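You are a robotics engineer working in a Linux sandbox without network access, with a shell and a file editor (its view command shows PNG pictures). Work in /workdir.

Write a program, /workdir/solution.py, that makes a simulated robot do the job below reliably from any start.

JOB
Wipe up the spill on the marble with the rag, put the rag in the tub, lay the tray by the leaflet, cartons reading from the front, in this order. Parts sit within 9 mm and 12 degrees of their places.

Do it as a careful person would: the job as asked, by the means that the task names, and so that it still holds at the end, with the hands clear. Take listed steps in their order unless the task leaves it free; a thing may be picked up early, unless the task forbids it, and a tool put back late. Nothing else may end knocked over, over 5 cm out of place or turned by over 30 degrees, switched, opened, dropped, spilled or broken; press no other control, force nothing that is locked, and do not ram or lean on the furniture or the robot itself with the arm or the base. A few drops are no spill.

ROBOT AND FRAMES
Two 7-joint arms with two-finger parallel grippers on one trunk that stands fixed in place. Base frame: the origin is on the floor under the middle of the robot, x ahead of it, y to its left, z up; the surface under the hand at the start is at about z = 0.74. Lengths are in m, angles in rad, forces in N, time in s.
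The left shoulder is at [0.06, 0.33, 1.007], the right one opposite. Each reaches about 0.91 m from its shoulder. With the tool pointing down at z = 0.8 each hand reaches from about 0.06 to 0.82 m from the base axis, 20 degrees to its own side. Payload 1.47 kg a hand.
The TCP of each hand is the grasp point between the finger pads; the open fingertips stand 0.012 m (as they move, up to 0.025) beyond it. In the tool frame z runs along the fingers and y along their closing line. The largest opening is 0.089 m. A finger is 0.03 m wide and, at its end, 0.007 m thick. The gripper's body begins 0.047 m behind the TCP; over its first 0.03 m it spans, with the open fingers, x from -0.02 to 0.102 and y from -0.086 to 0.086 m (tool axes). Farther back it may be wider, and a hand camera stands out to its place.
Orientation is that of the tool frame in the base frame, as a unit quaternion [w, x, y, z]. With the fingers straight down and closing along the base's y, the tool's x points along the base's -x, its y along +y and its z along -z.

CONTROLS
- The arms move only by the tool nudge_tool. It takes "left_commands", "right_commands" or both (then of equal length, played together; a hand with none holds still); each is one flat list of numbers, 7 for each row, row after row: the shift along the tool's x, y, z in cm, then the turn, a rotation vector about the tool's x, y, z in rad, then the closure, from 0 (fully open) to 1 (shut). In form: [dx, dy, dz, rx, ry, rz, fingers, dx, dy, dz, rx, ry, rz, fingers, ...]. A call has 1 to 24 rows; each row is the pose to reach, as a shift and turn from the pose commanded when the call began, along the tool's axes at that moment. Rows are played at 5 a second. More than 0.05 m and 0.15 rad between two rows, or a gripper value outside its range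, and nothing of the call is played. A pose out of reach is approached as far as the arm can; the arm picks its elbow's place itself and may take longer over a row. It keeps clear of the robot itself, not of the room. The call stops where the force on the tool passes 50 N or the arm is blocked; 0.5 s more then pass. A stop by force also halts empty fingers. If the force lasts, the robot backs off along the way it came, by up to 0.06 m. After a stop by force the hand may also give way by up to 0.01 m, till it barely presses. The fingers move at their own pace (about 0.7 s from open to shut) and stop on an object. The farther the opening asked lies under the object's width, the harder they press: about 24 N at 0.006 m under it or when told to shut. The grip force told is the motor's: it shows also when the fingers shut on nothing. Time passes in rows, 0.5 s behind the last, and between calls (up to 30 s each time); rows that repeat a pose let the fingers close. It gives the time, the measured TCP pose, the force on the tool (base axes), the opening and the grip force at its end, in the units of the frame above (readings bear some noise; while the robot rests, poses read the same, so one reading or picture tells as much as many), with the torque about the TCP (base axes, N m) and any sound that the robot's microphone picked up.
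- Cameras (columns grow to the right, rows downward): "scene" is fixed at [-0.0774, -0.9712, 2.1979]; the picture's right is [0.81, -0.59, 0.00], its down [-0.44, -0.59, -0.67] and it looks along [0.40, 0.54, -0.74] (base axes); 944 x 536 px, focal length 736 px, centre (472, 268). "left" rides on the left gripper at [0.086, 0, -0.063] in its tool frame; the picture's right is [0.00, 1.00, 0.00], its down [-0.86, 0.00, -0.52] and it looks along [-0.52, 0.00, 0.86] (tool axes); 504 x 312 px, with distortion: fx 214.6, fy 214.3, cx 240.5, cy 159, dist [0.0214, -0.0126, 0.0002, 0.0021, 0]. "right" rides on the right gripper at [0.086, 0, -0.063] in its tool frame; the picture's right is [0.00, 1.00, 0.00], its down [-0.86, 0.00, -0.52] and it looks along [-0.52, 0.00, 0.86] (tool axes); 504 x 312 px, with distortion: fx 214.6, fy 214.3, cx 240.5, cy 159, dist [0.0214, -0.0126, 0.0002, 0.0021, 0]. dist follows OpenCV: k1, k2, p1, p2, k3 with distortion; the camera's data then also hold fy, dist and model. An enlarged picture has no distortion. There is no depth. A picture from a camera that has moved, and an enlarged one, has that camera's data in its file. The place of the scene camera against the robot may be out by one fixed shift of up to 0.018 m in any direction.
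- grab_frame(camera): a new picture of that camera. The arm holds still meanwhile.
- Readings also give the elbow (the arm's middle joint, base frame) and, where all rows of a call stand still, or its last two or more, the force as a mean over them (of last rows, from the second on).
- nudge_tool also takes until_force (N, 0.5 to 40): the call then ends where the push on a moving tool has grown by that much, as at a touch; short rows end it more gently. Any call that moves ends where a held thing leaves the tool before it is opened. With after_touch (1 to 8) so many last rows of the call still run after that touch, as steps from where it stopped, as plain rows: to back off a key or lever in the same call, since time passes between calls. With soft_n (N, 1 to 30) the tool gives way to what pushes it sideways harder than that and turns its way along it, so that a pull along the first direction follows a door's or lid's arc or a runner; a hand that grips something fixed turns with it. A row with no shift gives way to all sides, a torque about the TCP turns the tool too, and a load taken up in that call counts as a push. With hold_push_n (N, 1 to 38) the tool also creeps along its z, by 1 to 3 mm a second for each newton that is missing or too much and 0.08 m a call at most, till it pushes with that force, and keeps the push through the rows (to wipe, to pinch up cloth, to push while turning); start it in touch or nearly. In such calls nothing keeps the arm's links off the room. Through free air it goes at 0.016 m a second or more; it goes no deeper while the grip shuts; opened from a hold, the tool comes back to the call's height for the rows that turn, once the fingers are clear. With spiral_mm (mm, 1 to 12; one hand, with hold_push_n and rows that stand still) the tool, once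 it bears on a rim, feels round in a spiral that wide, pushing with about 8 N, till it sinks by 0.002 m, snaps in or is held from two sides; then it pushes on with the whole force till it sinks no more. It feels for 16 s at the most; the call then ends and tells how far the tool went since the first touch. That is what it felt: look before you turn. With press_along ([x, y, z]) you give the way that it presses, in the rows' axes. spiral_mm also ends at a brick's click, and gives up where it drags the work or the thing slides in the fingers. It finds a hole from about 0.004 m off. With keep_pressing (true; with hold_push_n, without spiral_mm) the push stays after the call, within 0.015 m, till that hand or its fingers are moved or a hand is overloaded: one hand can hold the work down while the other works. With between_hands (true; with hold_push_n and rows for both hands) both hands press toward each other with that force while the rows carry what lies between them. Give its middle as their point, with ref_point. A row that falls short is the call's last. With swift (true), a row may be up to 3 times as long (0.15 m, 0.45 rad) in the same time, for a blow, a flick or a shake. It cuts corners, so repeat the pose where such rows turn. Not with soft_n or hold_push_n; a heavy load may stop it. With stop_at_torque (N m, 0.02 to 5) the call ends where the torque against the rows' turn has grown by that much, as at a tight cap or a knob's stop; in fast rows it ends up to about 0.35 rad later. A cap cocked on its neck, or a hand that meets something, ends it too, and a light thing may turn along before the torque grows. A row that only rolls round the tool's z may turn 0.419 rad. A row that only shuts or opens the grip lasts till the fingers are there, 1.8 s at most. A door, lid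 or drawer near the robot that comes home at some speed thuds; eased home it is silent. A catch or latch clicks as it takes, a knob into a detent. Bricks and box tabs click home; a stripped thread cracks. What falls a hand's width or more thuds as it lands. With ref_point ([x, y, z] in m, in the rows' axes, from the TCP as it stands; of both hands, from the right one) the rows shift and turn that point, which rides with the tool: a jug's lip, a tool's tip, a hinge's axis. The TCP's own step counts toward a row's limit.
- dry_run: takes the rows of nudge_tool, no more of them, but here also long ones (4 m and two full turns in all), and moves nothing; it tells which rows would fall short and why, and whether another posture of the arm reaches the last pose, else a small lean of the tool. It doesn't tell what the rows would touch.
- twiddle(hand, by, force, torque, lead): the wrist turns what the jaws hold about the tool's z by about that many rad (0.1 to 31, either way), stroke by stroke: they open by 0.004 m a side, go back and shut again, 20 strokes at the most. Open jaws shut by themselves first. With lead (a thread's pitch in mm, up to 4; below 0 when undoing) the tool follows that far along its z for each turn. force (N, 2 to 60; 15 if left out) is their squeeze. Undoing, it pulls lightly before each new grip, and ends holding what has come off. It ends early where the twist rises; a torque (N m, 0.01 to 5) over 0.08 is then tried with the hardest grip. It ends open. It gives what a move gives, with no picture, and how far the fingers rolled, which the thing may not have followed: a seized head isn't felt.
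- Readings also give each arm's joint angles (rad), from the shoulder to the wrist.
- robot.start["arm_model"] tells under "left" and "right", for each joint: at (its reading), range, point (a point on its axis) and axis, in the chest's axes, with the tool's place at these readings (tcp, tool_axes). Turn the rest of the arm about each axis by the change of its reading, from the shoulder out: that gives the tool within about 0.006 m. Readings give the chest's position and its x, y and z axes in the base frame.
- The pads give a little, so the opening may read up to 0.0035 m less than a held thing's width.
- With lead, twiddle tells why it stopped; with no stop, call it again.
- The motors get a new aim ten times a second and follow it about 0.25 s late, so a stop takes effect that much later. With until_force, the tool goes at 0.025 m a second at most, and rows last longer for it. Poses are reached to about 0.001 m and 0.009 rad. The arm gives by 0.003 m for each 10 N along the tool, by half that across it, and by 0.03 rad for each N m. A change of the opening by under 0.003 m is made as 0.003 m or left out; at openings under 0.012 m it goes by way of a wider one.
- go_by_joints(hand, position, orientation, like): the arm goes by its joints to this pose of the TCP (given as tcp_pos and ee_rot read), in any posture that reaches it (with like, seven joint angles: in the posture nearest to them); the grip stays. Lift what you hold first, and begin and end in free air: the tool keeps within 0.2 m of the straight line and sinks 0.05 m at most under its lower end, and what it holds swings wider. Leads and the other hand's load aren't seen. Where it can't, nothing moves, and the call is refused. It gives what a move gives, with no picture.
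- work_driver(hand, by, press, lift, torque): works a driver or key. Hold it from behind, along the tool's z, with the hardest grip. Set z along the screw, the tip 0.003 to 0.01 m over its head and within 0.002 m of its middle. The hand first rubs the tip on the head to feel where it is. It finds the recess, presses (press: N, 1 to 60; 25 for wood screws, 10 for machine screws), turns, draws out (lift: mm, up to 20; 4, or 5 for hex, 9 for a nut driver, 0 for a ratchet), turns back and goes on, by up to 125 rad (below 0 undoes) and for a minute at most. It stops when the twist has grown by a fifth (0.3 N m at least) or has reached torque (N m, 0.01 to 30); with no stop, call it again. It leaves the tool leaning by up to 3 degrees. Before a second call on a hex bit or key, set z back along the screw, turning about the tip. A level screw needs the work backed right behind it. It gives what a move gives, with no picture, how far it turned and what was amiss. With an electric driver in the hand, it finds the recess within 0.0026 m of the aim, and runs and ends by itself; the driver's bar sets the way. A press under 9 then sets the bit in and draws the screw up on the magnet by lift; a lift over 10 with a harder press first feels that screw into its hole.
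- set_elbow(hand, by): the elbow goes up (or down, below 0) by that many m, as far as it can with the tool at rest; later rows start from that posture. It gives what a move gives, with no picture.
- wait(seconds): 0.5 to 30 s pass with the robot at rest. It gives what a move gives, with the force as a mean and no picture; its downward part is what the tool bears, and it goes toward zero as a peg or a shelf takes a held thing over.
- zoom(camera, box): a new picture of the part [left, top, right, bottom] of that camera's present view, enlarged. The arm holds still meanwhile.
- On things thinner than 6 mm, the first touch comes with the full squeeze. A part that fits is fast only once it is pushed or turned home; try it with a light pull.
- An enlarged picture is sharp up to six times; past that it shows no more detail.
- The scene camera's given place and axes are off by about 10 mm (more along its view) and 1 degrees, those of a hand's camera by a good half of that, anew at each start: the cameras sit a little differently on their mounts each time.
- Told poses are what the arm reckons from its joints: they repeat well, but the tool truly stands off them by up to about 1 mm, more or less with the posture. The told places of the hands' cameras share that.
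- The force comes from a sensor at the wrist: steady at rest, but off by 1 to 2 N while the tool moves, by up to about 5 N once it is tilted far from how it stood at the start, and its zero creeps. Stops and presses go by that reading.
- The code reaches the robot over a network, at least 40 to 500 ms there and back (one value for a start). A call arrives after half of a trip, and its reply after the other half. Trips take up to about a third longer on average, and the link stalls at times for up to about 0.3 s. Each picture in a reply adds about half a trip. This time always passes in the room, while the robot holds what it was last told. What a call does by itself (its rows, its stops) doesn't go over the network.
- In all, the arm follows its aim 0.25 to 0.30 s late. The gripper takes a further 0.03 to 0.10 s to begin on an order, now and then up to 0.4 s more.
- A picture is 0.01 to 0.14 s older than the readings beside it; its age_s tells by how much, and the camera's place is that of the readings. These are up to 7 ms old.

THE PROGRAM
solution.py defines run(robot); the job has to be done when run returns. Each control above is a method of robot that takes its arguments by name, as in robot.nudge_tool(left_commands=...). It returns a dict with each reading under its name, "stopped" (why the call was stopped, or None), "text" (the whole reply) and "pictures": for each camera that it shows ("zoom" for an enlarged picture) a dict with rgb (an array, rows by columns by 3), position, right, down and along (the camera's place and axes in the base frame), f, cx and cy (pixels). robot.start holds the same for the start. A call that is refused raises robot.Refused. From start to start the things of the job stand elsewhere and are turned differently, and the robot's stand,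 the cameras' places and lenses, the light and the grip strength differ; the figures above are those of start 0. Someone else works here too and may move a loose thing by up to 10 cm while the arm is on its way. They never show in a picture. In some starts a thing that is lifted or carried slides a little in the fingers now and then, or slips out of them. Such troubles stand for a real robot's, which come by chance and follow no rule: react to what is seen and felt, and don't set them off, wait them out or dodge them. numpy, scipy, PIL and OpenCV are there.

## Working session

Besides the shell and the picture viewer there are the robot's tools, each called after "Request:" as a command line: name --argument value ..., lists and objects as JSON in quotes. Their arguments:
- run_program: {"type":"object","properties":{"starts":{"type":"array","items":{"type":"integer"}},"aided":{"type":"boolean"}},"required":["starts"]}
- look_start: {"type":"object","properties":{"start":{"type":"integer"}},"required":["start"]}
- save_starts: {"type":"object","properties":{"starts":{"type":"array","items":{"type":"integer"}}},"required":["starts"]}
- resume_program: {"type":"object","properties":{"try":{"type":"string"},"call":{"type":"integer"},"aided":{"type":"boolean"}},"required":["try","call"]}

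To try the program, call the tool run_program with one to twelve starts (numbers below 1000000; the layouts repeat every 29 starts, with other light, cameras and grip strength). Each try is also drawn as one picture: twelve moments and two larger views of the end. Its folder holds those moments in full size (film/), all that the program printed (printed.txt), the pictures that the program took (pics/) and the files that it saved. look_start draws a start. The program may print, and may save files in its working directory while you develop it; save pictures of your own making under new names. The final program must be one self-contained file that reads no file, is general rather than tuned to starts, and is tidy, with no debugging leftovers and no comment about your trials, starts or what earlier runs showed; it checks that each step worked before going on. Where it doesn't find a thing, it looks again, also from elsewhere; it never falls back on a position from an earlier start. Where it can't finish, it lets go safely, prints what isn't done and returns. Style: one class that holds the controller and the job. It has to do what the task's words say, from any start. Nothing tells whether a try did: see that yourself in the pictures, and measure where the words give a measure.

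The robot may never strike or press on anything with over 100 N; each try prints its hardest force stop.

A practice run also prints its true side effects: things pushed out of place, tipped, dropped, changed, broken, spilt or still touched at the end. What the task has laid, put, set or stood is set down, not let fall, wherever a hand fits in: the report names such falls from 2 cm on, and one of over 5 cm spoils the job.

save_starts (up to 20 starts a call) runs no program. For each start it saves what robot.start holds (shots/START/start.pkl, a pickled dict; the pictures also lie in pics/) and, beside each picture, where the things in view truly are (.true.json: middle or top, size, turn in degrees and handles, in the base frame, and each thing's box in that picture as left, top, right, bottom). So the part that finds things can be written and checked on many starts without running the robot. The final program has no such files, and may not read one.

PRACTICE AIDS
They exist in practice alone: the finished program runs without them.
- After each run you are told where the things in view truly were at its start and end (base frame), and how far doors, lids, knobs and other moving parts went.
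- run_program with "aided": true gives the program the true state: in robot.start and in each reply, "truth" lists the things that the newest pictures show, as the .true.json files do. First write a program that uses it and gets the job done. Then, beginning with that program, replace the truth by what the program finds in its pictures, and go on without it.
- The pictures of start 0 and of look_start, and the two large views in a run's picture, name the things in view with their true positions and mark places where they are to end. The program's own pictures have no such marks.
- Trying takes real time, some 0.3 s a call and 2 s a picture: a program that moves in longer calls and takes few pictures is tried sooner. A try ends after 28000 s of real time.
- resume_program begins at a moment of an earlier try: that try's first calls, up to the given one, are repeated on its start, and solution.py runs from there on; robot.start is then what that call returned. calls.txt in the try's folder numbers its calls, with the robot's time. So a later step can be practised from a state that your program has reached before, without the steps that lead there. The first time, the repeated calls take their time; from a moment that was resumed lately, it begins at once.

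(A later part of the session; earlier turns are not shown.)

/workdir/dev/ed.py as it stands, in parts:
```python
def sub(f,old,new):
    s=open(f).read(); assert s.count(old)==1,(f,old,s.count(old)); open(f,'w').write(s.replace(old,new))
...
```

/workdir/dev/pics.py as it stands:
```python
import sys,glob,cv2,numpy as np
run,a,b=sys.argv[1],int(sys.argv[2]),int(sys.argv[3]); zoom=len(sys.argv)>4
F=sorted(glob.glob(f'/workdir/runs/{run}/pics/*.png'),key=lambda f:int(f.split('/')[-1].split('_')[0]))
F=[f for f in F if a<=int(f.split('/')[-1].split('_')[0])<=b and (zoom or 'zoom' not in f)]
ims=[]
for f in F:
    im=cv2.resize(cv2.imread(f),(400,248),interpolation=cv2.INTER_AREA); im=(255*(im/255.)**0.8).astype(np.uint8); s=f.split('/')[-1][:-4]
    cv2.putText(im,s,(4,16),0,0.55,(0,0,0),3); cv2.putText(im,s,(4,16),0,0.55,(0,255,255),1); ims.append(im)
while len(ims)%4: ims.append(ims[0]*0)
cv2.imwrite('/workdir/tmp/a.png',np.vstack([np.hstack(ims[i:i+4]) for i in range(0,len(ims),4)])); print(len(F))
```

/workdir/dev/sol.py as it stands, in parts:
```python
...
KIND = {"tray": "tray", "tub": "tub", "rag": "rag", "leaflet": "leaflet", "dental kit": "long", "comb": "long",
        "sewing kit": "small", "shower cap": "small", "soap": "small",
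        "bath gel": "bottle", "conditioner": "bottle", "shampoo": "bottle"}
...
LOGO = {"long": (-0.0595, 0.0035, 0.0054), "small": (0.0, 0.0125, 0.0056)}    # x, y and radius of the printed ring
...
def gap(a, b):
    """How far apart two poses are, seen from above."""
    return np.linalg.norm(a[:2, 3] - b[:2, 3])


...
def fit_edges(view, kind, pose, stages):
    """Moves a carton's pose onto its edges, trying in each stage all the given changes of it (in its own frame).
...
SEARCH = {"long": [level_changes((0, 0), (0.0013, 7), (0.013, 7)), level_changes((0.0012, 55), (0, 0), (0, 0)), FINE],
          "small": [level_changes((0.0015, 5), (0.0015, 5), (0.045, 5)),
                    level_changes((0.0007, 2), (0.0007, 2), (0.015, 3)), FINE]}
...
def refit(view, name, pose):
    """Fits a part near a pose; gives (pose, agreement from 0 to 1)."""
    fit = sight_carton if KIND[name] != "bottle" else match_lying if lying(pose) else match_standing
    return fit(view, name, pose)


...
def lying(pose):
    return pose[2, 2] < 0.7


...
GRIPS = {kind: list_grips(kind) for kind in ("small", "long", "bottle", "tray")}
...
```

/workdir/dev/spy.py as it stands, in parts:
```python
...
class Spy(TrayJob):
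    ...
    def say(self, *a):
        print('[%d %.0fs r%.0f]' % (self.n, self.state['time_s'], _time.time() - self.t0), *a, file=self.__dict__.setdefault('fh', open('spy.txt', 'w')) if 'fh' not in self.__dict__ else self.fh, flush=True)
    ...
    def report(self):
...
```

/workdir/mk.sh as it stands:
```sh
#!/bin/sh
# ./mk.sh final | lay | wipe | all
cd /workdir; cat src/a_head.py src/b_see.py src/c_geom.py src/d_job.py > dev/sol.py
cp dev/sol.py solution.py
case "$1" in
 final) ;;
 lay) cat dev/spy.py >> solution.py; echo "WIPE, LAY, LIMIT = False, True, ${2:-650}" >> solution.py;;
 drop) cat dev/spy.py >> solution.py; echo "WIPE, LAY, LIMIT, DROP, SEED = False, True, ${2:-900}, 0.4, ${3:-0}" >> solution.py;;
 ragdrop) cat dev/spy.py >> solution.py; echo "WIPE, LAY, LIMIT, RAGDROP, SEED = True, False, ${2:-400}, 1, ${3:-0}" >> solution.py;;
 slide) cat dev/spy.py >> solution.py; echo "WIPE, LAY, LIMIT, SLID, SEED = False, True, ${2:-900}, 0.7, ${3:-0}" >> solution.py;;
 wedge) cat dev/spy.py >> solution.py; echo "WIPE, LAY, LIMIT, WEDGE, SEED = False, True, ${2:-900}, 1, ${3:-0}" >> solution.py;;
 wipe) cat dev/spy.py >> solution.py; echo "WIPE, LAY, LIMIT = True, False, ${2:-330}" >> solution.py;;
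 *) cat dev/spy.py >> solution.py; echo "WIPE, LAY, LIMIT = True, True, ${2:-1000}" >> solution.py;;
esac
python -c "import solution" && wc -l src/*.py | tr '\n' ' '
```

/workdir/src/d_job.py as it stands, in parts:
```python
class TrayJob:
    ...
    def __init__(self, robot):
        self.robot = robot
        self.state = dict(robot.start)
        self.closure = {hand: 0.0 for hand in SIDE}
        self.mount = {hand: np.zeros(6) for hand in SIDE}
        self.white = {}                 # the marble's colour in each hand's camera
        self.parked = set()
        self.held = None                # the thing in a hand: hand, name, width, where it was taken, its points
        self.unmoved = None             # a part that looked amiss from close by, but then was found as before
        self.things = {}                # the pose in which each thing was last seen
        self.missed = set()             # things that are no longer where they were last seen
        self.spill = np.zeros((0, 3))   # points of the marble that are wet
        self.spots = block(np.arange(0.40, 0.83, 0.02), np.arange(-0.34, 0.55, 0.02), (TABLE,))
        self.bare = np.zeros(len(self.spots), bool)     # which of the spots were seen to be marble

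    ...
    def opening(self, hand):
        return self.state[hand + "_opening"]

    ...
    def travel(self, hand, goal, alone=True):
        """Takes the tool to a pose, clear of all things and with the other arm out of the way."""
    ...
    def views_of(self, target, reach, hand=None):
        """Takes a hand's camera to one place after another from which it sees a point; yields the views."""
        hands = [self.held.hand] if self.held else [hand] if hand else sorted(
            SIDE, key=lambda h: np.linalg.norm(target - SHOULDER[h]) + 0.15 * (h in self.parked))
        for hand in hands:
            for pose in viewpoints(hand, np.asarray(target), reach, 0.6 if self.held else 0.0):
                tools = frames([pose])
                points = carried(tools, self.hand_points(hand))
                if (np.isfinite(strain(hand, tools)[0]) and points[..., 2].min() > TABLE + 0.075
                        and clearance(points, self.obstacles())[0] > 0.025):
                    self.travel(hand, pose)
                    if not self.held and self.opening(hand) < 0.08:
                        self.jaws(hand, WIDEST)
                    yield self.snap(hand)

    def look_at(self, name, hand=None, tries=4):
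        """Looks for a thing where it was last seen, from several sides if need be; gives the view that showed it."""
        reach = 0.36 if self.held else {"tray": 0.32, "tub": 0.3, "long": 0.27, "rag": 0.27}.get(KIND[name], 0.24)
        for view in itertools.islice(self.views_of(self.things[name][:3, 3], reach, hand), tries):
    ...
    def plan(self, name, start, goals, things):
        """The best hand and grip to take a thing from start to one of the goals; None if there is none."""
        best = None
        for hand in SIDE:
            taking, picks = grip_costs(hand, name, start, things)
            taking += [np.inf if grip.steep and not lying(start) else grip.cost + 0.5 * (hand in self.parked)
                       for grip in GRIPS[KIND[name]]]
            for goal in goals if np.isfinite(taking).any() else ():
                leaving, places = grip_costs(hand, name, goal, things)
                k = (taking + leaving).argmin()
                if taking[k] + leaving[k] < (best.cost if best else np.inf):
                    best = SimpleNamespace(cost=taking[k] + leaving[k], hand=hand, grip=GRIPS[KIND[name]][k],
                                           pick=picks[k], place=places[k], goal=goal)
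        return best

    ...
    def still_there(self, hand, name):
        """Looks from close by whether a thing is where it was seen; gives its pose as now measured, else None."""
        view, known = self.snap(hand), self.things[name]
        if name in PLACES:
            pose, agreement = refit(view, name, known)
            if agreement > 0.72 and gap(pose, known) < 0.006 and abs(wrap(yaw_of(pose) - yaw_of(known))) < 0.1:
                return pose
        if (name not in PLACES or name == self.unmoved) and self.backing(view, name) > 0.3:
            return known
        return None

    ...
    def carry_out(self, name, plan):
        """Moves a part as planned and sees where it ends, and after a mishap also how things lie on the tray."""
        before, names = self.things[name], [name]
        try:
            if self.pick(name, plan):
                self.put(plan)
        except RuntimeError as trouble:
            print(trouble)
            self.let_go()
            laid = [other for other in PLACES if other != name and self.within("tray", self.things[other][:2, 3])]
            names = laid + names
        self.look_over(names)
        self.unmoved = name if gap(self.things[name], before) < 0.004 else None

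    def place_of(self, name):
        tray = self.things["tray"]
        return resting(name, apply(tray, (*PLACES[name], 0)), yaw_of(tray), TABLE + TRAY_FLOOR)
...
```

```bash
cd /workdir && cat dev/ed.py && cat dev/spy.py
```

```text
def sub(f,old,new):
    s=open(f).read(); assert s.count(old)==1,(f,old,s.count(old)); open(f,'w').write(s.replace(old,new))
def between(f,a,b,new):
    s=open(f).read(); i=s.index(a); j=s.index(b,i); open(f,'w').write(s[:i]+new+s[j:])
A,B,C,D=['/workdir/src/%s.py'%n for n in ('a_head','b_see','c_geom','d_job')]
S='/workdir/dev/spy.py'


# ======== development wrapper ========
import pickle, time, time as _time, traceback
REAL = 4000; DROP = 0; SEED = 0; RAGDROP = 0; SLID = 0; WEDGE = 0
_TN = {'tray': 'guest tray', 'tub': 'tub', 'rag': 'rag', 'leaflet': 'leaflet'}
def _tn(n): return _TN.get(n, n + (' bottle' if KIND[n] == 'bottle' else ' carton'))
_cal = calibrate; _left = []
def calibrate(views, middle):
    r = _cal(views, middle); _left.append(round(r[1] * 1000, 2)); return r
class Spy(TrayJob):
    def __init__(self, robot):
        super().__init__(robot); self.truth = {}; self.n = 0; self.log = []; self.t0 = _time.time()
        self.note(self.state)
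    def note(self, reply):
        for t in reply.get('truth') or []: self.truth[t['name']] = t
    def say(self, *a):
        print('[%d %.0fs r%.0f]' % (self.n, self.state['time_s'], _time.time() - self.t0), *a, file=self.__dict__.setdefault('fh', open('spy.txt', 'w')) if 'fh' not in self.__dict__ else self.fh, flush=True)
    def call(self, control, **a):
        if time.time() - self.t0 > REAL: raise KeyboardInterrupt('too long')
        try: r = super().call(control, **a)
        except self.robot.Refused as e:
            self.say('REFUSED', control, str(e)[:150]); raise
        self.n += 1; self.note(r)
        if self.n > LIMIT: raise KeyboardInterrupt('too many calls')
        if r.get('stopped') and 'until_force' not in a: self.say('STOP', r['stopped'])
        if 'sound' in r['text'].lower() or 'thud' in r['text']: self.say('SOUND', [l for l in r['text'].split('\n') if 'ound' in l or 'thud' in l])
        if control in ('grab_frame', 'zoom'):
            h = a['camera']; p = dict(list(r['pictures'].values())[0]); p.pop('rgb')
            self.log.append(dict(n=self.n, pic=p, hand=h, tool=self.tool(h), opening=self.opening(h), truth=dict(self.truth), things=dict(self.things),
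                                 held=self.held and dict(vars(self.held)), where=[f.name for f in traceback.extract_stack()[-9:-1]]))
        return r
    def err(self, name, pose=None):
        t = self.truth.get(_tn(name)); pose = self.things[name] if pose is None else pose
        if not t: return 'at %s %.0f' % (pose[:3, 3].round(3), np.degrees(yaw_of(pose)))
        c = np.array(t.get('centre', t.get('top')))
        y = np.degrees(wrap(yaw_of(pose) - np.radians(t.get('yaw', 0)), PI if name in ('tray', 'tub') else 2 * PI)) if KIND[name] not in ('bottle', 'rag') else 0
        return 'at %s err %s %.1f tilt %s%s' % (pose[:2, 3].round(3), ((pose[:2, 3] - c[:2]) * 1000).round(1), y, t.get('tilt'), (' LYING' if lying(pose) else '') + ('' if name not in PLACES or flat(name, pose) else ' PROPPED z %.3f/%.3f tilt %.0f' % (pose[2, 3], c[2], np.degrees(np.arccos(pose[2, 2])))))
    def locate(self, view, name):
        ok = super().locate(view, name)
        self.say('  locate', view.hand, name, self.err(name) if ok else 'NO'); return ok
    def set_up_camera(self, hand, y):
        r = super().set_up_camera(hand, y); self.say('camera', hand, len(r), (self.mount[hand] * 1000).round(1), self.white[hand].round(), _left); return r
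    def look_for_leaflet(self, *a):
        super().look_for_leaflet(*a); self.say('leaflet', self.err('leaflet'))
    def pick(self, name, plan):
        self.say('pick', name, plan.hand, plan.pick.round(3), '->', getattr(plan, 'place', np.zeros(0)).round(3), 'cost %.1f' % getattr(plan, 'cost', 0))
        ok = super().pick(name, plan); self.say('  picked', ok, self.opening(plan.hand), self.state[plan.hand + '_joint angles']); return ok
    def lower(self, hand, pose, force=3.0, step=0.003):
        r = super().lower(hand, pose, force, step)
        if r: self.say('  touch %.1f above aim' % ((self.pose(hand)[2] - pose[2]) * 1000), 'z %.4f' % self.pose(hand)[2], self.state[hand + '_wrist_force'])
        return r
    def look_at_spill(self, s):
        r = super().look_at_spill(s); self.say('spill', len(r), (r.min(0).round(3), r.max(0).round(3)) if len(r) else ''); return r
    def find(self, name, hand=None):
        self.say(' find', name, 'missed' if name in self.missed else ''); return super().find(name, hand)
    def swing(self, hand, pose):
        self.say('  swing', hand); return super().swing(hand, pose)
    def untwist(self, hand):
        self.say('  untwist', hand, self.state[hand + '_joint angles']); super().untwist(hand)
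    def rub(self, points):
        self.say('rub', len(points), self.opening(self.held.hand)); super().rub(points); self.say('rubbed', self.opening(self.held.hand))
    def release(self):
        self.say('  release', self.held.name, self.pose(self.held.hand).round(3)); super().release()
    def put(self, plan):
        rng = self.__dict__.setdefault('rng', np.random.default_rng(SEED + int(abs(self.state['left_tcp_pos'][0]) * 1e5)))
        done = self.__dict__.setdefault('dropped', set()); name, hand = self.held.name, plan.hand
        if WEDGE and name not in done and name in ('comb', 'shower cap', 'soap') and rng.random() < WEDGE * (1 if name == 'comb' else 0.5):
            done.add(name); self.rise(hand, 0.035); T = self.things['tray']
            d = {'comb': (rng.uniform(-0.01, 0.01), 0.0165), 'shower cap': (0.013, -0.0105), 'soap': (0.013, -0.0105)}[name]
            p = plan.place + np.r_[T[:2, :2] @ d, 0, 0, 0]
            self.travel(hand, raised(p, 0.035)); self.glide(hand, [raised(p, 0.015)], step=0.01); self.say('WEDGE', name); print('WEDGE', name); self.release(); return
        if SLID and KIND[name] == 'bottle' and not plan.grip.steep and rng.random() < SLID:
            by = rng.choice([0.015, 0.024, 0.029]); held, self.held = self.held, None
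            self.jaws(hand, 0.03); self.rise(hand, by); self.jaws(hand, 0.015); self.say('SLID', name, by, self.opening(hand)); print('SLID', name, by); self.held = held
        if name not in done and rng.random() < DROP * (1.5 if KIND[name] == 'bottle' else 1):
            done.add(name); self.rise(hand, 0.035)
            route = find_route(hand, self.pose(hand), raised(plan.place, 0.032), self.hand_points(hand), self.obstacles())
            poses = [self.pose(hand)]
            for c in route:
                if abs(unwound(hand, c) - poses[-1]).max() > 2e-4: poses += between(poses[-1], unwound(hand, c), 0.025, 0.1)
            d = np.array([np.linalg.norm(p[:2] - poses[-1][:2]) for p in poses])
            k = max(2, int(np.argmin(abs(d - rng.uniform(0.02, 0.17))))); k = min(k, len(poses) - 1)
            poses = poses[1:k + 1] + [poses[min(k + 1, len(poses) - 1)]] * 2
            if KIND[name] == 'bottle' and rng.random() < 0.6:
                t = -np.sign(poses[-1][4] - 0.3)
                poses = poses[:-2] + [poses[-3] + np.array([0, 0, 0, 0, 0.1 * t * i]) for i in (1, 2, 3, 4, 4, 4)]
            self.say('DROP', name, poses[-1].round(3)); held, self.held = self.held, None; c = self.closure[hand]
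            self.play(hand, poses, [c] * (len(poses) - 3) + [c - 0.17] * 3)
            self.play(hand, [raised(self.pose(hand), 0.03)]); self.held = held; held.least = np.inf
            raise RuntimeError('DROPPED ' + name)
        done.add(name); super().put(plan)
    def plan_drag(self, name):
        r = super().plan_drag(name); self.say('DRAG', name, r and (r[0], r[1].round(3), r[2].round(3))); print('DRAG', name, bool(r)); return r
    def plan_pinch(self, view):
        r = super().plan_pinch(view); self.say('  pinch', r[0], r[1].round(3), ((r[1][:2] - self.things['rag'][:2, 3]) * 1000).round()); return r
    def backing(self, view, name):
        r = super().backing(view, name)
        if name == 'rag': self.say('  backing rag %.2f' % r)
        return r
    def travel(self, hand, goal, alone=True):
        if RAGDROP and self.held and self.held.name == 'rag' and self.held.hand == hand and not self.__dict__.get('ragdropped'):
            rng = self.__dict__.setdefault('rng2', np.random.default_rng(SEED + int(abs(self.things['tray'][0, 3]) * 1e6)))
            self.rt = self.__dict__.get('rt', 0) + 1
            if rng.random() < 0.35 or self.rt >= 4:
                self.ragdropped = True
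                route = find_route(hand, self.pose(hand), goal, self.hand_points(hand), self.obstacles())
                poses = [self.pose(hand)]
                for c in route:
                    if abs(unwound(hand, c) - poses[-1]).max() > 2e-4: poses += between(poses[-1], unwound(hand, c), 0.025, 0.1)
                poses = poses[1:max(2, int(len(poses) * rng.uniform(0.3, 1)))]; poses += [poses[-1]] * 3
                self.say('DROP rag', self.rt, poses[-1].round(3)); held, self.held = self.held, None
                self.play(hand, poses, [1.0] * (len(poses) - 4) + [0.5] * 4)
                self.held = held; held.least = np.inf
                raise RuntimeError('DROPPED rag')
        super().travel(hand, goal, alone)
    def wipe(self):
        if WIPE: super().wipe()
    def stow_rag(self):
        if WIPE: super().stow_rag()
    def lay_tray(self):
        if LAY: super().lay_tray()
    def report(self):
        tr = self.truth.get('guest tray')
        if not tr: return
        out = []
        yaw = FRONT + wrap(np.radians(tr['yaw']) - FRONT, PI); T = resting('tray', tr['centre'], yaw)
        for n, xy in PLACES.items():
            t = self.truth.get(_tn(n))
            if t:
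                d = (apply(np.linalg.inv(T), t['centre'])[:2] - xy) * 1000
                out.append('%s %.0f,%.0f %s t%s' % (n[:6], *d, '' if KIND[n] == 'bottle' else '%.0f' % np.degrees(wrap(np.radians(t['yaw']) - yaw)), t['tilt']))
        print('TRUE', tr['yaw'], ' | '.join(out))
def run(robot):
    job = Spy(robot)
    try: job.run()
    except KeyboardInterrupt as e: print('ABORT', e)
    finally:
        job.report(); print('calls', job.n, 'pics', len(job.log), 'sim', job.state['time_s'], 'real %.0f' % (_time.time() - job.t0))
        pickle.dump(dict(log=job.log, mount=job.mount, white=job.white), open('log.pkl', 'wb'))
```

```bash
cd /workdir && PYTHONPATH=dev:$PYTHONPATH python3 - <<'EOF'
from ed import *
sub(D,'''        self.unmoved = None             # a part that looked amiss from close by, but then was found as before
''','''        self.unmoved = None             # a part that looked amiss from close by, but then was found as before
        self.futile = []                # (part, hand, grip's number) of the picks that have left it so
''')
sub(D,'''            taking += [np.inf if grip.steep and not lying(start) else grip.cost + 0.5 * (hand in self.parked)
                       for grip in GRIPS[KIND[name]]]
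''','''            taking += [np.inf if grip.steep and not lying(start) else
                       grip.cost + 0.5 * (hand in self.parked) + 2 * self.futile.count((name, hand, k))
                       for k, grip in enumerate(GRIPS[KIND[name]])]
''')
sub(D,'''                                           pick=picks[k], place=places[k], goal=goal)
''','''                                           number=k, pick=picks[k], place=places[k], goal=goal)
''')
sub(D,'''            pose, agreement = refit(view, name, known)
            if agreement > 0.72 and''','''            if name == self.unmoved and KIND[name] in LOGO:         # by its edges alone: glare can wash its colour out
                pose, agreement = fit_edges(view, KIND[name], known, SEARCH[KIND[name]])
            else:
                pose, agreement = refit(view, name, known)
            if agreement > 0.72 and''')
sub(D,'''        self.unmoved = name if gap(self.things[name], before) < 0.004 else None

    def place_of''','''        self.unmoved = name if gap(self.things[name], before) < 0.004 else None
        self.futile = self.futile + [(name, plan.hand, plan.number)] if self.unmoved else []

    def place_of''')
sub(D,'''                    self.travel(hand, pose)
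                    if not self.held and self.opening(hand) < 0.08:
''','''                    try:
                        self.travel(hand, pose)
                    except RuntimeError:
                        if self.held:
                            raise
                        continue
                    if not self.held and self.opening(hand) < 0.08:
''')
sub(S,'''    def lower(self, hand, pose, force=3.0, step=0.003):''','''    def near(self, *a):
        self.say('NEAR', *a); self.__dict__.setdefault('nears', []).append('%d:%s' % (self.n, ' '.join(map(str, a))))
    def still_there(self, hand, name):
        r = super().still_there(hand, name)
        if r is None: self.near('notthere', name[:6])
        return r
    def look_at(self, name, hand=None, tries=4):
        n = sum(1 for l in self.log if 'snap' in l['where']); r = super().look_at(name, hand, tries); n = sum(1 for l in self.log if 'snap' in l['where']) - n
        if n > 2 or r is None: self.near('looks', name[:6], n, 'FAIL' if r is None else '')
        return r
    def lower(self, hand, pose, force=3.0, step=0.003):''')
sub(S,'''        job.report(); print('calls',''','''        job.report(); print('NEAR', job.__dict__.get('nears', []), 'cal', _left, 'calls',''')
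EOF
./mk.sh final; awk 'length>120{print FILENAME":"FNR": "$0}' src/*.py; sed -n 160,170p runs/030_start295/calls.txt; grep -n "zoom" runs/030_start295/calls.txt | sed -n '44,60p' | tr '\n' ' '
```

```text
  244 src/a_head.py   334 src/b_see.py   250 src/c_geom.py   884 src/d_job.py  1712 total 160 343.3 s nudge_tool
161 345.6 s nudge_tool
162 346.1 s grab_frame
163 348.4 s nudge_tool
164 350.6 s nudge_tool
165 352.5 s nudge_tool
166 356.1 s nudge_tool
167 357.8 s nudge_tool
168 359.4 s nudge_tool
169 361.6 s nudge_tool
170 364.0 s nudge_tool
```

Request:
run_program --starts '[295,306,307,308,309,291,310,311,312,313,314,315]'

```text
start 295: the program ran to its end; ended at 663 s after 324 calls; force stops 0; side effects: none; picture: runs/031_start295/film.png
truly, at the start (base frame, m): rag middle [0.558, -0.302, 0.751], its own corners [[0.521, -0.237, 0.743], [0.513, -0.254, 0.745], [0.494, -0.254, 0.743], [0.511, -0.241, 0.758]], 30% lying open; tub top [0.735, -0.243, 0.744], turned 78.0 degrees; guest tray middle [0.605, 0.102, 0.748], turned -84.0 degrees; dental kit carton middle [0.439, 0.4, 0.749], turned -88.0 degrees; comb carton middle [0.558, 0.422, 0.749], turned -93.0 degrees; soap carton middle [0.761, 0.494, 0.749], turned -100.0 degrees; shower cap carton middle [0.639, 0.304, 0.749], turned -75.0 degrees; sewing kit carton middle [0.752, 0.334, 0.749], turned -56.0 degrees; shampoo bottle middle [0.74, 0.02, 0.769], turned -125.0 degrees; conditioner bottle middle [0.585, -0.13, 0.769], turned -108.0 degrees; bath gel bottle middle [0.793, 0.111, 0.769], turned 26.0 degrees; tub middle [0.735, -0.243, 0.76], turned 78.0 degrees
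truly, at the end (base frame, m): rag middle [0.737, -0.243, 0.763], its own corners [[0.718, -0.192, 0.747], [0.704, -0.197, 0.749], [0.685, -0.189, 0.75], [0.704, -0.181, 0.758]], 24% lying open; guest tray middle [0.605, 0.102, 0.748], turned -84.0 degrees; dental kit carton middle [0.6, 0.081, 0.752], turned -84.0 degrees; comb carton middle [0.553, 0.072, 0.752], turned -84.0 degrees; soap carton middle [0.644, 0.151, 0.752], turned -84.0 degrees; shower cap carton middle [0.651, 0.084, 0.752], turned -83.0 degrees; sewing kit carton middle [0.659, 0.017, 0.752], turned -83.0 degrees; shampoo bottle middle [0.641, 0.213, 0.772], turned -108.0 degrees; conditioner bottle middle [0.594, 0.207, 0.772], turned -74.0 degrees; bath gel bottle middle [0.547, 0.202, 0.772], turned 62.0 degrees
done: finding the things
done: wiping up the spill
done: putting the rag in the tub
the dental kit is in its place
the comb is in its place
the sewing kit is in its place
the shower cap is in its place
the soap is in its place
the bath gel is in its place
the conditioner is in its place
the shampoo is in its place
done: laying the tray

start 306: the program ran to its end; ended at 300 s after 200 calls; force stops 0; side effects: none; picture: runs/031_start306/film.png
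truly, at the start (base frame, m): rag middle [0.558, -0.352, 0.751], its own corners [[0.521, -0.287, 0.743], [0.513, -0.304, 0.745], [0.494, -0.304, 0.743], [0.511, -0.291, 0.758]], 30% lying open; tub top [0.728, -0.4, 0.744], turned -90.0 degrees; guest tray middle [0.599, 0.049, 0.748], turned -106.0 degrees; dental kit carton middle [0.476, 0.365, 0.749], turned -82.0 degrees; comb carton middle [0.571, 0.384, 0.749], turned -110.0 degrees; soap carton middle [0.76, 0.331, 0.749], turned 179.0 degrees; shower cap carton middle [0.674, 0.263, 0.749], turned -88.0 degrees; sewing kit carton middle [0.669, 0.359, 0.749], turned -84.0 degrees; shampoo bottle middle [0.495, -0.176, 0.769], turned -155.0 degrees; conditioner bottle middle [0.756, -0.02, 0.769], turned 16.0 degrees; bath gel bottle middle [0.744, -0.27, 0.769], turned -112.0 degrees
truly, at the end (base frame, m): rag middle [0.731, -0.405, 0.763], its own corners [[0.701, -0.371, 0.747], [0.691, -0.367, 0.748], [0.669, -0.365, 0.747], [0.685, -0.352, 0.756]], 24% lying open; tub top [0.728, -0.4, 0.744], turned -90.0 degrees; guest tray middle [0.599, 0.049, 0.748], turned -106.0 degrees; dental kit carton middle [0.584, 0.032, 0.752], turned -106.0 degrees; comb carton middle [0.55, 0.231, 0.755], turned -115.0 degrees; soap carton middle [0.76, 0.331, 0.749], turned 179.0 degrees; shower cap carton middle [0.674, 0.263, 0.749], turned -88.0 degrees; sewing kit carton middle [0.669, 0.359, 0.749], turned -84.0 degrees; shampoo bottle middle [0.421, 0.041, 0.769], turned -155.0 degrees; conditioner bottle middle [0.756, -0.02, 0.769], turned 16.0 degrees; bath gel bottle middle [0.744, -0.27, 0.769], turned -112.0 degrees
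done: finding the things
done: wiping up the spill
done: putting the rag in the tub
the dental kit is in its place
the comb slipped out of the hand
stopped, because the comb is nowhere to be seen; not done: laying the tray

start 307: the program ran to its end; ended at 586 s after 305 calls; force stops 0; side effects: none; picture: runs/031_start307/film.png
truly, at the start (base frame, m): rag middle [0.558, -0.302, 0.751], its own corners [[0.521, -0.237, 0.743], [0.513, -0.254, 0.745], [0.494, -0.254, 0.743], [0.511, -0.241, 0.758]], 30% lying open; tub top [0.728, -0.35, 0.744], turned -90.0 degrees; guest tray middle [0.622, 0.094, 0.748], turned -77.0 degrees; dental kit carton middle [0.428, 0.314, 0.749], turned -118.0 degrees; comb carton middle [0.576, 0.432, 0.749], turned -72.0 degrees; soap carton middle [0.714, 0.508, 0.749], turned -102.0 degrees; shower cap carton middle [0.754, 0.336, 0.749], turned -85.0 degrees; sewing kit carton middle [0.753, 0.418, 0.749], turned -116.0 degrees; shampoo bottle middle [0.587, -0.118, 0.769], turned 30.0 degrees; conditioner bottle middle [0.71, -0.221, 0.769], turned 134.0 degrees; bath gel bottle middle [0.795, -0.057, 0.769], turned 94.0 degrees; tub middle [0.728, -0.35, 0.76], turned -90.0 degrees
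truly, at the end (base frame, m): rag middle [0.73, -0.356, 0.764], its own corners [[0.704, -0.335, 0.747], [0.694, -0.322, 0.747], [0.668, -0.314, 0.747], [0.684, -0.306, 0.748]], 23% lying open; tub top [0.728, -0.35, 0.744], turned -90.0 degrees; guest tray middle [0.622, 0.094, 0.748], turned -77.0 degrees; dental kit carton middle [0.621, 0.071, 0.752], turned -77.0 degrees; comb carton middle [0.574, 0.061, 0.752], turned -76.0 degrees; soap carton middle [0.655, 0.148, 0.752], turned -77.0 degrees; shower cap carton middle [0.671, 0.083, 0.752], turned -76.0 degrees; sewing kit carton middle [0.686, 0.017, 0.752], turned -76.0 degrees; shampoo bottle middle [0.646, 0.209, 0.772], turned 52.0 degrees; conditioner bottle middle [0.599, 0.198, 0.772], turned 178.0 degrees; bath gel bottle middle [0.552, 0.185, 0.772], turned 158.0 degrees
done: finding the things
done: wiping up the spill
done: putting the rag in the tub
the dental kit is in its place
the comb is in its place
the sewing kit is in its place
the shower cap is in its place
the soap is in its place
the bath gel is in its place
the conditioner is in its place
the shampoo is in its place
done: laying the tray

start 308: the program ran to its end; ended at 564 s after 322 calls; force stops 0; side effects: none; picture: runs/031_start308/film.png
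truly, at the start (base frame, m): rag middle [0.558, -0.302, 0.751], its own corners [[0.521, -0.237, 0.743], [0.513, -0.254, 0.745], [0.494, -0.254, 0.743], [0.511, -0.241, 0.758]], 30% lying open; tub top [0.728, -0.35, 0.744], turned -90.0 degrees; guest tray middle [0.635, 0.106, 0.748], turned 62.0 degrees; dental kit carton middle [0.414, 0.332, 0.749], turned -115.0 degrees; comb carton middle [0.557, 0.388, 0.749], turned -72.0 degrees; soap carton middle [0.694, 0.503, 0.749], turned -64.0 degrees; shower cap carton middle [0.712, 0.326, 0.749], turned -75.0 degrees; sewing kit carton middle [0.774, 0.414, 0.749], turned -84.0 degrees; shampoo bottle middle [0.66, -0.2, 0.769], turned 130.0 degrees; conditioner bottle middle [0.756, -0.172, 0.769], turned 113.0 degrees; bath gel bottle middle [0.706, -0.116, 0.769], turned -149.0 degrees; tub middle [0.728, -0.35, 0.76], turned -90.0 degrees
truly, at the end (base frame, m): rag middle [0.73, -0.354, 0.763], its own corners [[0.703, -0.334, 0.746], [0.692, -0.323, 0.747], [0.667, -0.314, 0.747], [0.685, -0.304, 0.749]], 24% lying open; tub top [0.728, -0.35, 0.744], turned -90.0 degrees; guest tray middle [0.636, 0.1, 0.748], turned 85.0 degrees; dental kit carton middle [0.625, 0.079, 0.752], turned -95.0 degrees; comb carton middle [0.58, 0.082, 0.752], turned -94.0 degrees; soap carton middle [0.683, 0.141, 0.752], turned -95.0 degrees; shower cap carton middle [0.679, 0.075, 0.752], turned -95.0 degrees; sewing kit carton middle [0.674, 0.007, 0.752], turned -95.0 degrees; shampoo bottle middle [0.694, 0.201, 0.772], turned 136.0 degrees; conditioner bottle middle [0.645, 0.207, 0.772], turned -163.0 degrees; bath gel bottle middle [0.597, 0.21, 0.772], turned -103.0 degrees
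done: finding the things
done: wiping up the spill
done: putting the rag in the tub
the dental kit is in its place
the comb is in its place
the sewing kit is in its place
the shower cap is in its place
the soap is in its place
the bath gel is in its place
the conditioner is in its place
the shampoo is in its place
done: laying the tray

start 309: the program ran to its end; ended at 534 s after 363 calls; force stops 0; side effects: none; picture: runs/031_start309/film.png
truly, at the start (base frame, m): rag middle [0.608, -0.252, 0.751], its own corners [[0.571, -0.187, 0.743], [0.563, -0.204, 0.745], [0.544, -0.204, 0.743], [0.561, -0.191, 0.758]], 30% lying open; tub top [0.778, -0.3, 0.744], turned -90.0 degrees; guest tray middle [0.659, 0.159, 0.748], turned -97.0 degrees; dental kit carton middle [0.574, 0.468, 0.749], turned -76.0 degrees; comb carton middle [0.661, 0.432, 0.749], turned -88.0 degrees; soap carton middle [0.738, 0.553, 0.749], turned -127.0 degrees; shower cap carton middle [0.746, 0.374, 0.749], turned -95.0 degrees; sewing kit carton middle [0.839, 0.451, 0.749], turned -96.0 degrees; shampoo bottle middle [0.653, -0.125, 0.769], turned 72.0 degrees; conditioner bottle middle [0.615, -0.07, 0.769], turned -15.0 degrees; bath gel bottle middle [0.743, -0.079, 0.769], turned -107.0 degrees; tub middle [0.778, -0.3, 0.76], turned -90.0 degrees
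truly, at the end (base frame, m): rag middle [0.782, -0.306, 0.764], its own corners [[0.761, -0.282, 0.746], [0.748, -0.272, 0.747], [0.721, -0.26, 0.747], [0.738, -0.253, 0.748]], 24% lying open; tub top [0.778, -0.3, 0.744], turned -90.0 degrees; guest tray middle [0.659, 0.159, 0.748], turned -97.0 degrees; dental kit carton middle [0.649, 0.139, 0.752], turned -97.0 degrees; comb carton middle [0.602, 0.143, 0.752], turned -97.0 degrees; soap carton middle [0.71, 0.199, 0.752], turned -97.0 degrees; shower cap carton middle [0.701, 0.133, 0.752], turned -96.0 degrees; sewing kit carton middle [0.693, 0.066, 0.752], turned -97.0 degrees; shampoo bottle middle [0.72, 0.259, 0.772], turned 114.0 degrees; conditioner bottle middle [0.673, 0.265, 0.772], turned -31.0 degrees; bath gel bottle middle [0.624, 0.27, 0.772], turned -24.0 degrees
done: finding the things
done: wiping up the spill
done: putting the rag in the tub
the dental kit is in its place
the comb is in its place
the sewing kit is in its place
the shower cap is in its place
the soap is in its place
the bath gel is in its place
the conditioner is in its place
the shampoo is in its place
done: laying the tray

start 291: the program ran to its end; ended at 462 s after 284 calls; force stops 0; side effects: none; picture: runs/031_start291/film.png
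truly, at the start (base frame, m): rag middle [0.558, -0.202, 0.751], its own corners [[0.521, -0.138, 0.743], [0.513, -0.154, 0.745], [0.494, -0.155, 0.743], [0.511, -0.142, 0.758]], 30% lying open; tub top [0.728, -0.25, 0.744], turned -90.0 degrees; guest tray middle [0.618, 0.202, 0.748], turned -87.0 degrees; dental kit carton middle [0.44, 0.47, 0.749], turned -119.0 degrees; comb carton middle [0.572, 0.535, 0.749], turned -62.0 degrees; soap carton middle [0.755, 0.558, 0.749], turned 164.0 degrees; shower cap carton middle [0.674, 0.414, 0.749], turned -93.0 degrees; sewing kit carton middle [0.758, 0.433, 0.749], turned -111.0 degrees; shampoo bottle middle [0.77, 0.229, 0.769], turned 53.0 degrees; conditioner bottle middle [0.756, 0.037, 0.769], turned 91.0 degrees; bath gel bottle middle [0.723, -0.004, 0.769], turned 18.0 degrees; tub middle [0.728, -0.25, 0.76], turned -90.0 degrees
truly, at the end (base frame, m): rag middle [0.731, -0.257, 0.764], its own corners [[0.701, -0.227, 0.747], [0.691, -0.229, 0.749], [0.67, -0.22, 0.747], [0.684, -0.21, 0.752]], 23% lying open; tub top [0.728, -0.25, 0.744], turned -90.0 degrees; guest tray middle [0.618, 0.202, 0.748], turned -87.0 degrees; dental kit carton middle [0.609, 0.179, 0.752], turned -87.0 degrees; comb carton middle [0.563, 0.177, 0.752], turned -87.0 degrees; soap carton middle [0.658, 0.248, 0.752], turned -87.0 degrees; shower cap carton middle [0.663, 0.181, 0.752], turned -87.0 degrees; sewing kit carton middle [0.666, 0.112, 0.752], turned -87.0 degrees; shampoo bottle middle [0.66, 0.309, 0.772], turned 65.0 degrees; conditioner bottle middle [0.613, 0.307, 0.772], turned 103.0 degrees; bath gel bottle middle [0.564, 0.306, 0.772], turned 91.0 degrees
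done: finding the things
done: wiping up the spill
done: putting the rag in the tub
the dental kit is in its place
the comb is in its place
the sewing kit is in its place
the shower cap is in its place
the soap is in its place
the bath gel is in its place
the conditioner is in its place
the shampoo is in its place
done: laying the tray

start 310: the program ran to its end; ended at 472 s after 301 calls; force stops 0; side effects: none; picture: runs/031_start310/film.png
truly, at the start (base frame, m): rag middle [0.558, -0.302, 0.751], its own corners [[0.521, -0.237, 0.743], [0.513, -0.254, 0.745], [0.494, -0.254, 0.743], [0.511, -0.241, 0.758]], 30% lying open; tub top [0.728, -0.35, 0.744], turned -90.0 degrees; guest tray middle [0.633, 0.081, 0.748], turned -82.0 degrees; dental kit carton middle [0.498, 0.408, 0.749], turned -111.0 degrees; comb carton middle [0.592, 0.399, 0.749], turned -93.0 degrees; soap carton middle [0.74, 0.501, 0.749], turned -87.0 degrees; shower cap carton middle [0.734, 0.293, 0.749], turned -102.0 degrees; sewing kit carton middle [0.758, 0.39, 0.749], turned -21.0 degrees; shampoo bottle middle [0.78, -0.045, 0.769], turned -97.0 degrees; conditioner bottle middle [0.535, -0.145, 0.769], turned 36.0 degrees; bath gel bottle middle [0.727, -0.176, 0.769], turned -38.0 degrees
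truly, at the end (base frame, m): rag middle [0.731, -0.356, 0.762], its own corners [[0.709, -0.322, 0.747], [0.695, -0.315, 0.747], [0.671, -0.309, 0.747], [0.687, -0.298, 0.752]], 25% lying open; tub top [0.728, -0.35, 0.744], turned -90.0 degrees; guest tray middle [0.635, 0.082, 0.748], turned -82.0 degrees; dental kit carton middle [0.631, 0.058, 0.752], turned -82.0 degrees; comb carton middle [0.583, 0.053, 0.752], turned -82.0 degrees; soap carton middle [0.67, 0.133, 0.752], turned -82.0 degrees; shower cap carton middle [0.681, 0.067, 0.752], turned -81.0 degrees; sewing kit carton middle [0.69, 0.001, 0.752], turned -81.0 degrees; shampoo bottle middle [0.667, 0.195, 0.772], turned -178.0 degrees; conditioner bottle middle [0.621, 0.186, 0.772], turned 34.0 degrees; bath gel bottle middle [0.571, 0.181, 0.772], turned 20.0 degrees
done: finding the things
done: wiping up the spill
done: putting the rag in the tub
the dental kit is in its place
the comb is in its place
the sewing kit is in its place
the shower cap is in its place
the soap is in its place
the bath gel is in its place
the conditioner is in its place
the shampoo is in its place
done: laying the tray

start 311: the program ran to its end; ended at 484 s after 310 calls; force stops 0; side effects: none; picture: runs/031_start311/film.png
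truly, at the start (base frame, m): rag middle [0.558, -0.302, 0.751], its own corners [[0.521, -0.237, 0.743], [0.513, -0.254, 0.745], [0.494, -0.254, 0.743], [0.511, -0.241, 0.758]], 30% lying open; tub top [0.728, -0.35, 0.744], turned -90.0 degrees; guest tray middle [0.64, 0.095, 0.748], turned -82.0 degrees; dental kit carton middle [0.443, 0.409, 0.749], turned -55.0 degrees; comb carton middle [0.595, 0.372, 0.749], turned -79.0 degrees; soap carton middle [0.785, 0.362, 0.749], turned -54.0 degrees; shower cap carton middle [0.684, 0.311, 0.749], turned -80.0 degrees; sewing kit carton middle [0.69, 0.412, 0.749], turned -71.0 degrees; shampoo bottle middle [0.697, -0.155, 0.769], turned 107.0 degrees; conditioner bottle middle [0.632, -0.105, 0.769], turned -35.0 degrees; bath gel bottle middle [0.783, 0.195, 0.769], turned 50.0 degrees
truly, at the end (base frame, m): rag middle [0.731, -0.354, 0.764], its own corners [[0.709, -0.322, 0.747], [0.697, -0.313, 0.747], [0.671, -0.309, 0.747], [0.688, -0.298, 0.753]], 24% lying open; tub top [0.728, -0.35, 0.744], turned -90.0 degrees; guest tray middle [0.64, 0.095, 0.748], turned -82.0 degrees; dental kit carton middle [0.635, 0.071, 0.752], turned -83.0 degrees; comb carton middle [0.589, 0.063, 0.752], turned -82.0 degrees; soap carton middle [0.678, 0.144, 0.752], turned -82.0 degrees; shower cap carton middle [0.687, 0.078, 0.752], turned -82.0 degrees; sewing kit carton middle [0.696, 0.012, 0.752], turned -82.0 degrees; shampoo bottle middle [0.673, 0.206, 0.772], turned 65.0 degrees; conditioner bottle middle [0.626, 0.199, 0.772], turned -38.0 degrees; bath gel bottle middle [0.579, 0.193, 0.772], turned 67.0 degrees
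done: finding the things
done: wiping up the spill
done: putting the rag in the tub
the dental kit is in its place
the comb is in its place
the sewing kit is in its place
the shower cap is in its place
the soap is in its place
the bath gel is in its place
the conditioner is in its place
the shampoo is in its place
done: laying the tray

start 312: the program ran to its end; ended at 541 s after 353 calls; force stops 0; side effects: none; picture: runs/031_start312/film.png
truly, at the start (base frame, m): rag middle [0.558, -0.252, 0.751], its own corners [[0.521, -0.187, 0.743], [0.513, -0.204, 0.745], [0.494, -0.204, 0.743], [0.511, -0.191, 0.758]], 30% lying open; tub top [0.728, -0.3, 0.744], turned -90.0 degrees; guest tray middle [0.559, 0.157, 0.748], turned 135.0 degrees; dental kit carton middle [0.491, 0.46, 0.749], turned -91.0 degrees; comb carton middle [0.584, 0.437, 0.749], turned -86.0 degrees; soap carton middle [0.791, 0.421, 0.749], turned -114.0 degrees; shower cap carton middle [0.7, 0.368, 0.749], turned -86.0 degrees; sewing kit carton middle [0.679, 0.475, 0.749], turned 34.0 degrees; shampoo bottle middle [0.541, -0.039, 0.769], turned 70.0 degrees; conditioner bottle middle [0.776, -0.046, 0.769], turned 50.0 degrees; bath gel bottle middle [0.617, -0.037, 0.769], turned 107.0 degrees; tub middle [0.728, -0.3, 0.76], turned -90.0 degrees
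truly, at the end (base frame, m): rag middle [0.732, -0.3, 0.764], its own corners [[0.708, -0.271, 0.747], [0.694, -0.263, 0.747], [0.67, -0.259, 0.747], [0.686, -0.247, 0.751]], 24% lying open; tub top [0.728, -0.3, 0.744], turned -90.0 degrees; guest tray middle [0.56, 0.157, 0.748], turned 90.0 degrees; dental kit carton middle [0.551, 0.134, 0.752], turned -89.0 degrees; comb carton middle [0.506, 0.133, 0.752], turned -89.0 degrees; soap carton middle [0.603, 0.203, 0.752], turned -89.0 degrees; shower cap carton middle [0.605, 0.136, 0.752], turned -89.0 degrees; sewing kit carton middle [0.606, 0.067, 0.752], turned -89.0 degrees; shampoo bottle middle [0.607, 0.263, 0.772], turned 62.0 degrees; conditioner bottle middle [0.559, 0.262, 0.772], turned -17.0 degrees; bath gel bottle middle [0.51, 0.262, 0.772], turned 97.0 degrees
done: finding the things
done: wiping up the spill
done: putting the rag in the tub
the dental kit is in its place
the comb is in its place
the sewing kit is in its place
the shower cap is in its place
the soap is in its place
the bath gel is in its place
the conditioner is in its place
the shampoo is in its place
done: laying the tray

start 313: the program ran to its end; ended at 608 s after 374 calls; force stops 0; side effects: none; picture: runs/031_start313/film.png
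truly, at the start (base frame, m): rag middle [0.558, -0.302, 0.751], its own corners [[0.521, -0.237, 0.743], [0.513, -0.254, 0.745], [0.494, -0.254, 0.743], [0.511, -0.241, 0.758]], 30% lying open; tub top [0.728, -0.35, 0.744], turned -90.0 degrees; guest tray middle [0.57, 0.121, 0.748], turned -88.0 degrees; dental kit carton middle [0.428, 0.407, 0.749], turned -111.0 degrees; comb carton middle [0.541, 0.424, 0.749], turned -89.0 degrees; soap carton middle [0.775, 0.485, 0.749], turned -77.0 degrees; shower cap carton middle [0.714, 0.201, 0.749], turned -77.0 degrees; sewing kit carton middle [0.675, 0.404, 0.749], turned -137.0 degrees; shampoo bottle middle [0.583, -0.133, 0.769], turned -122.0 degrees; conditioner bottle middle [0.792, 0.222, 0.769], turned -8.0 degrees; bath gel bottle middle [0.791, -0.207, 0.769], turned 95.0 degrees; tub middle [0.728, -0.35, 0.76], turned -90.0 degrees
truly, at the end (base frame, m): rag middle [0.731, -0.351, 0.764], its own corners [[0.707, -0.329, 0.747], [0.696, -0.311, 0.746], [0.672, -0.305, 0.747], [0.688, -0.297, 0.749]], 23% lying open; tub top [0.728, -0.35, 0.744], turned -90.0 degrees; guest tray middle [0.57, 0.121, 0.748], turned -88.0 degrees; dental kit carton middle [0.563, 0.098, 0.752], turned -88.0 degrees; comb carton middle [0.517, 0.095, 0.752], turned -88.0 degrees; soap carton middle [0.612, 0.168, 0.752], turned -87.0 degrees; shower cap carton middle [0.615, 0.101, 0.752], turned -88.0 degrees; sewing kit carton middle [0.619, 0.033, 0.752], turned -87.0 degrees; shampoo bottle middle [0.613, 0.228, 0.772], turned -90.0 degrees; conditioner bottle middle [0.567, 0.226, 0.772], turned 4.0 degrees; bath gel bottle middle [0.518, 0.225, 0.772], turned 107.0 degrees
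done: finding the things
done: wiping up the spill
done: putting the rag in the tub
the dental kit is in its place
the comb is in its place
the sewing kit is in its place
the shower cap is in its place
the soap slipped out of the hand
the soap is in its place
the bath gel is in its place
the conditioner is in its place
the shampoo is in its place
done: laying the tray

start 314: the program ran to its end; ended at 515 s after 311 calls; force stops 0; side effects: none; picture: runs/031_start314/film.png
truly, at the start (base frame, m): rag middle [0.558, -0.352, 0.751], its own corners [[0.521, -0.287, 0.743], [0.513, -0.304, 0.745], [0.494, -0.304, 0.743], [0.511, -0.291, 0.758]], 30% lying open; tub top [0.728, -0.4, 0.744], turned -90.0 degrees; guest tray middle [0.611, 0.079, 0.748], turned 173.0 degrees; dental kit carton middle [0.478, 0.336, 0.749], turned 92.0 degrees; comb carton middle [0.55, 0.306, 0.749], turned -86.0 degrees; soap carton middle [0.705, 0.425, 0.749], turned -50.0 degrees; shower cap carton middle [0.634, 0.294, 0.749], turned -111.0 degrees; sewing kit carton middle [0.748, 0.323, 0.749], turned -70.0 degrees; shampoo bottle middle [0.648, -0.075, 0.769], turned -98.0 degrees; conditioner bottle middle [0.759, -0.127, 0.769], turned 174.0 degrees; bath gel bottle middle [0.662, -0.235, 0.769], turned 13.0 degrees
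truly, at the end (base frame, m): rag middle [0.731, -0.401, 0.763], its own corners [[0.707, -0.376, 0.747], [0.699, -0.359, 0.746], [0.671, -0.354, 0.747], [0.687, -0.346, 0.752]], 24% lying open; tub top [0.728, -0.4, 0.744], turned -90.0 degrees; guest tray middle [0.537, 0.019, 0.748], turned -89.0 degrees; dental kit carton middle [0.528, -0.004, 0.752], turned -90.0 degrees; comb carton middle [0.483, -0.006, 0.752], turned -89.0 degrees; soap carton middle [0.58, 0.064, 0.752], turned -89.0 degrees; shower cap carton middle [0.582, -0.005, 0.752], turned -89.0 degrees; sewing kit carton middle [0.583, -0.072, 0.752], turned -89.0 degrees; shampoo bottle middle [0.583, 0.124, 0.772], turned -68.0 degrees; conditioner bottle middle [0.537, 0.122, 0.772], turned -76.0 degrees
done: finding the things
done: wiping up the spill
done: putting the rag in the tub
the dental kit is in its place
the comb is in its place
the sewing kit is in its place
the shower cap is in its place
the soap is in its place
the bath gel is in its place
the conditioner is in its place
the shampoo is in its place
done: laying the tray

start 315: the program ran to its end; ended at 482 s after 303 calls; force stops 0; side effects: none; picture: runs/031_start315/film.png
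truly, at the start (base frame, m): rag middle [0.558, -0.302, 0.751], its own corners [[0.521, -0.237, 0.743], [0.513, -0.254, 0.745], [0.494, -0.254, 0.743], [0.511, -0.241, 0.758]], 30% lying open; tub top [0.728, -0.35, 0.744], turned -90.0 degrees; guest tray middle [0.634, 0.126, 0.748], turned -87.0 degrees; dental kit carton middle [0.475, 0.363, 0.749], turned -80.0 degrees; comb carton middle [0.57, 0.425, 0.749], turned -84.0 degrees; soap carton middle [0.666, 0.511, 0.749], turned -69.0 degrees; shower cap carton middle [0.646, 0.336, 0.749], turned -89.0 degrees; sewing kit carton middle [0.691, 0.42, 0.749], turned -41.0 degrees; shampoo bottle middle [0.716, -0.124, 0.769], turned 81.0 degrees; conditioner bottle middle [0.794, -0.022, 0.769], turned 43.0 degrees; bath gel bottle middle [0.582, -0.084, 0.769], turned -70.0 degrees
truly, at the end (base frame, m): guest tray middle [0.634, 0.126, 0.748], turned -87.0 degrees; dental kit carton middle [0.625, 0.104, 0.752], turned -87.0 degrees; comb carton middle [0.581, 0.1, 0.752], turned -87.0 degrees; soap carton middle [0.676, 0.174, 0.752], turned -87.0 degrees; shower cap carton middle [0.679, 0.104, 0.752], turned -86.0 degrees; sewing kit carton middle [0.683, 0.039, 0.752], turned -86.0 degrees; shampoo bottle middle [0.676, 0.235, 0.772], turned 34.0 degrees; conditioner bottle middle [0.628, 0.232, 0.772], turned -10.0 degrees; bath gel bottle middle [0.58, 0.229, 0.772], turned -78.0 degrees
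done: finding the things
done: wiping up the spill
done: putting the rag in the tub
the dental kit is in its place
the comb is in its place
the sewing kit is in its place
the shower cap is in its place
the soap is in its place
the bath gel is in its place
the conditioner is in its place
the shampoo is in its place
done: laying the tray
```

```bash
cd /workdir; ls runs/031_start306/pics/*.png | sed 's/.*\///' | sort -n | tail -60 | tr '\n' ' '; python3 dev/pics.py 031_start306 140 185 z
```

```text
056_right.png 057_zoom.png 059_right.png 063_right.png 080_right.png 081_zoom.png 085_right.png 086_zoom.png 088_right.png 089_zoom.png 093_right.png 095_right.png 114_right.png 115_zoom.png 118_right.png 119_zoom.png 129_right.png 130_zoom.png 131_zoom.png 134_right.png 139_left.png 140_zoom.png 142_left.png 146_left.png 161_left.png 162_zoom.png 163_zoom.png 165_left.png 166_zoom.png 168_left.png 172_left.png 182_left.png 183_zoom.png 184_zoom.png 186_left.png 187_zoom.png 189_left.png 190_zoom.png 193_left.png 194_zoom.png 196_left.png 197_zoom.png 199_left.png 200_zoom.png 203_left.png 204_zoom.png 206_left.png 207_zoom.png 209_left.png 210_zoom.png 213_left.png 214_zoom.png 217_left.png 218_zoom.png 220_left.png 222_left.png 225_right.png 228_right.png 231_right.png 233_right.png 13
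```

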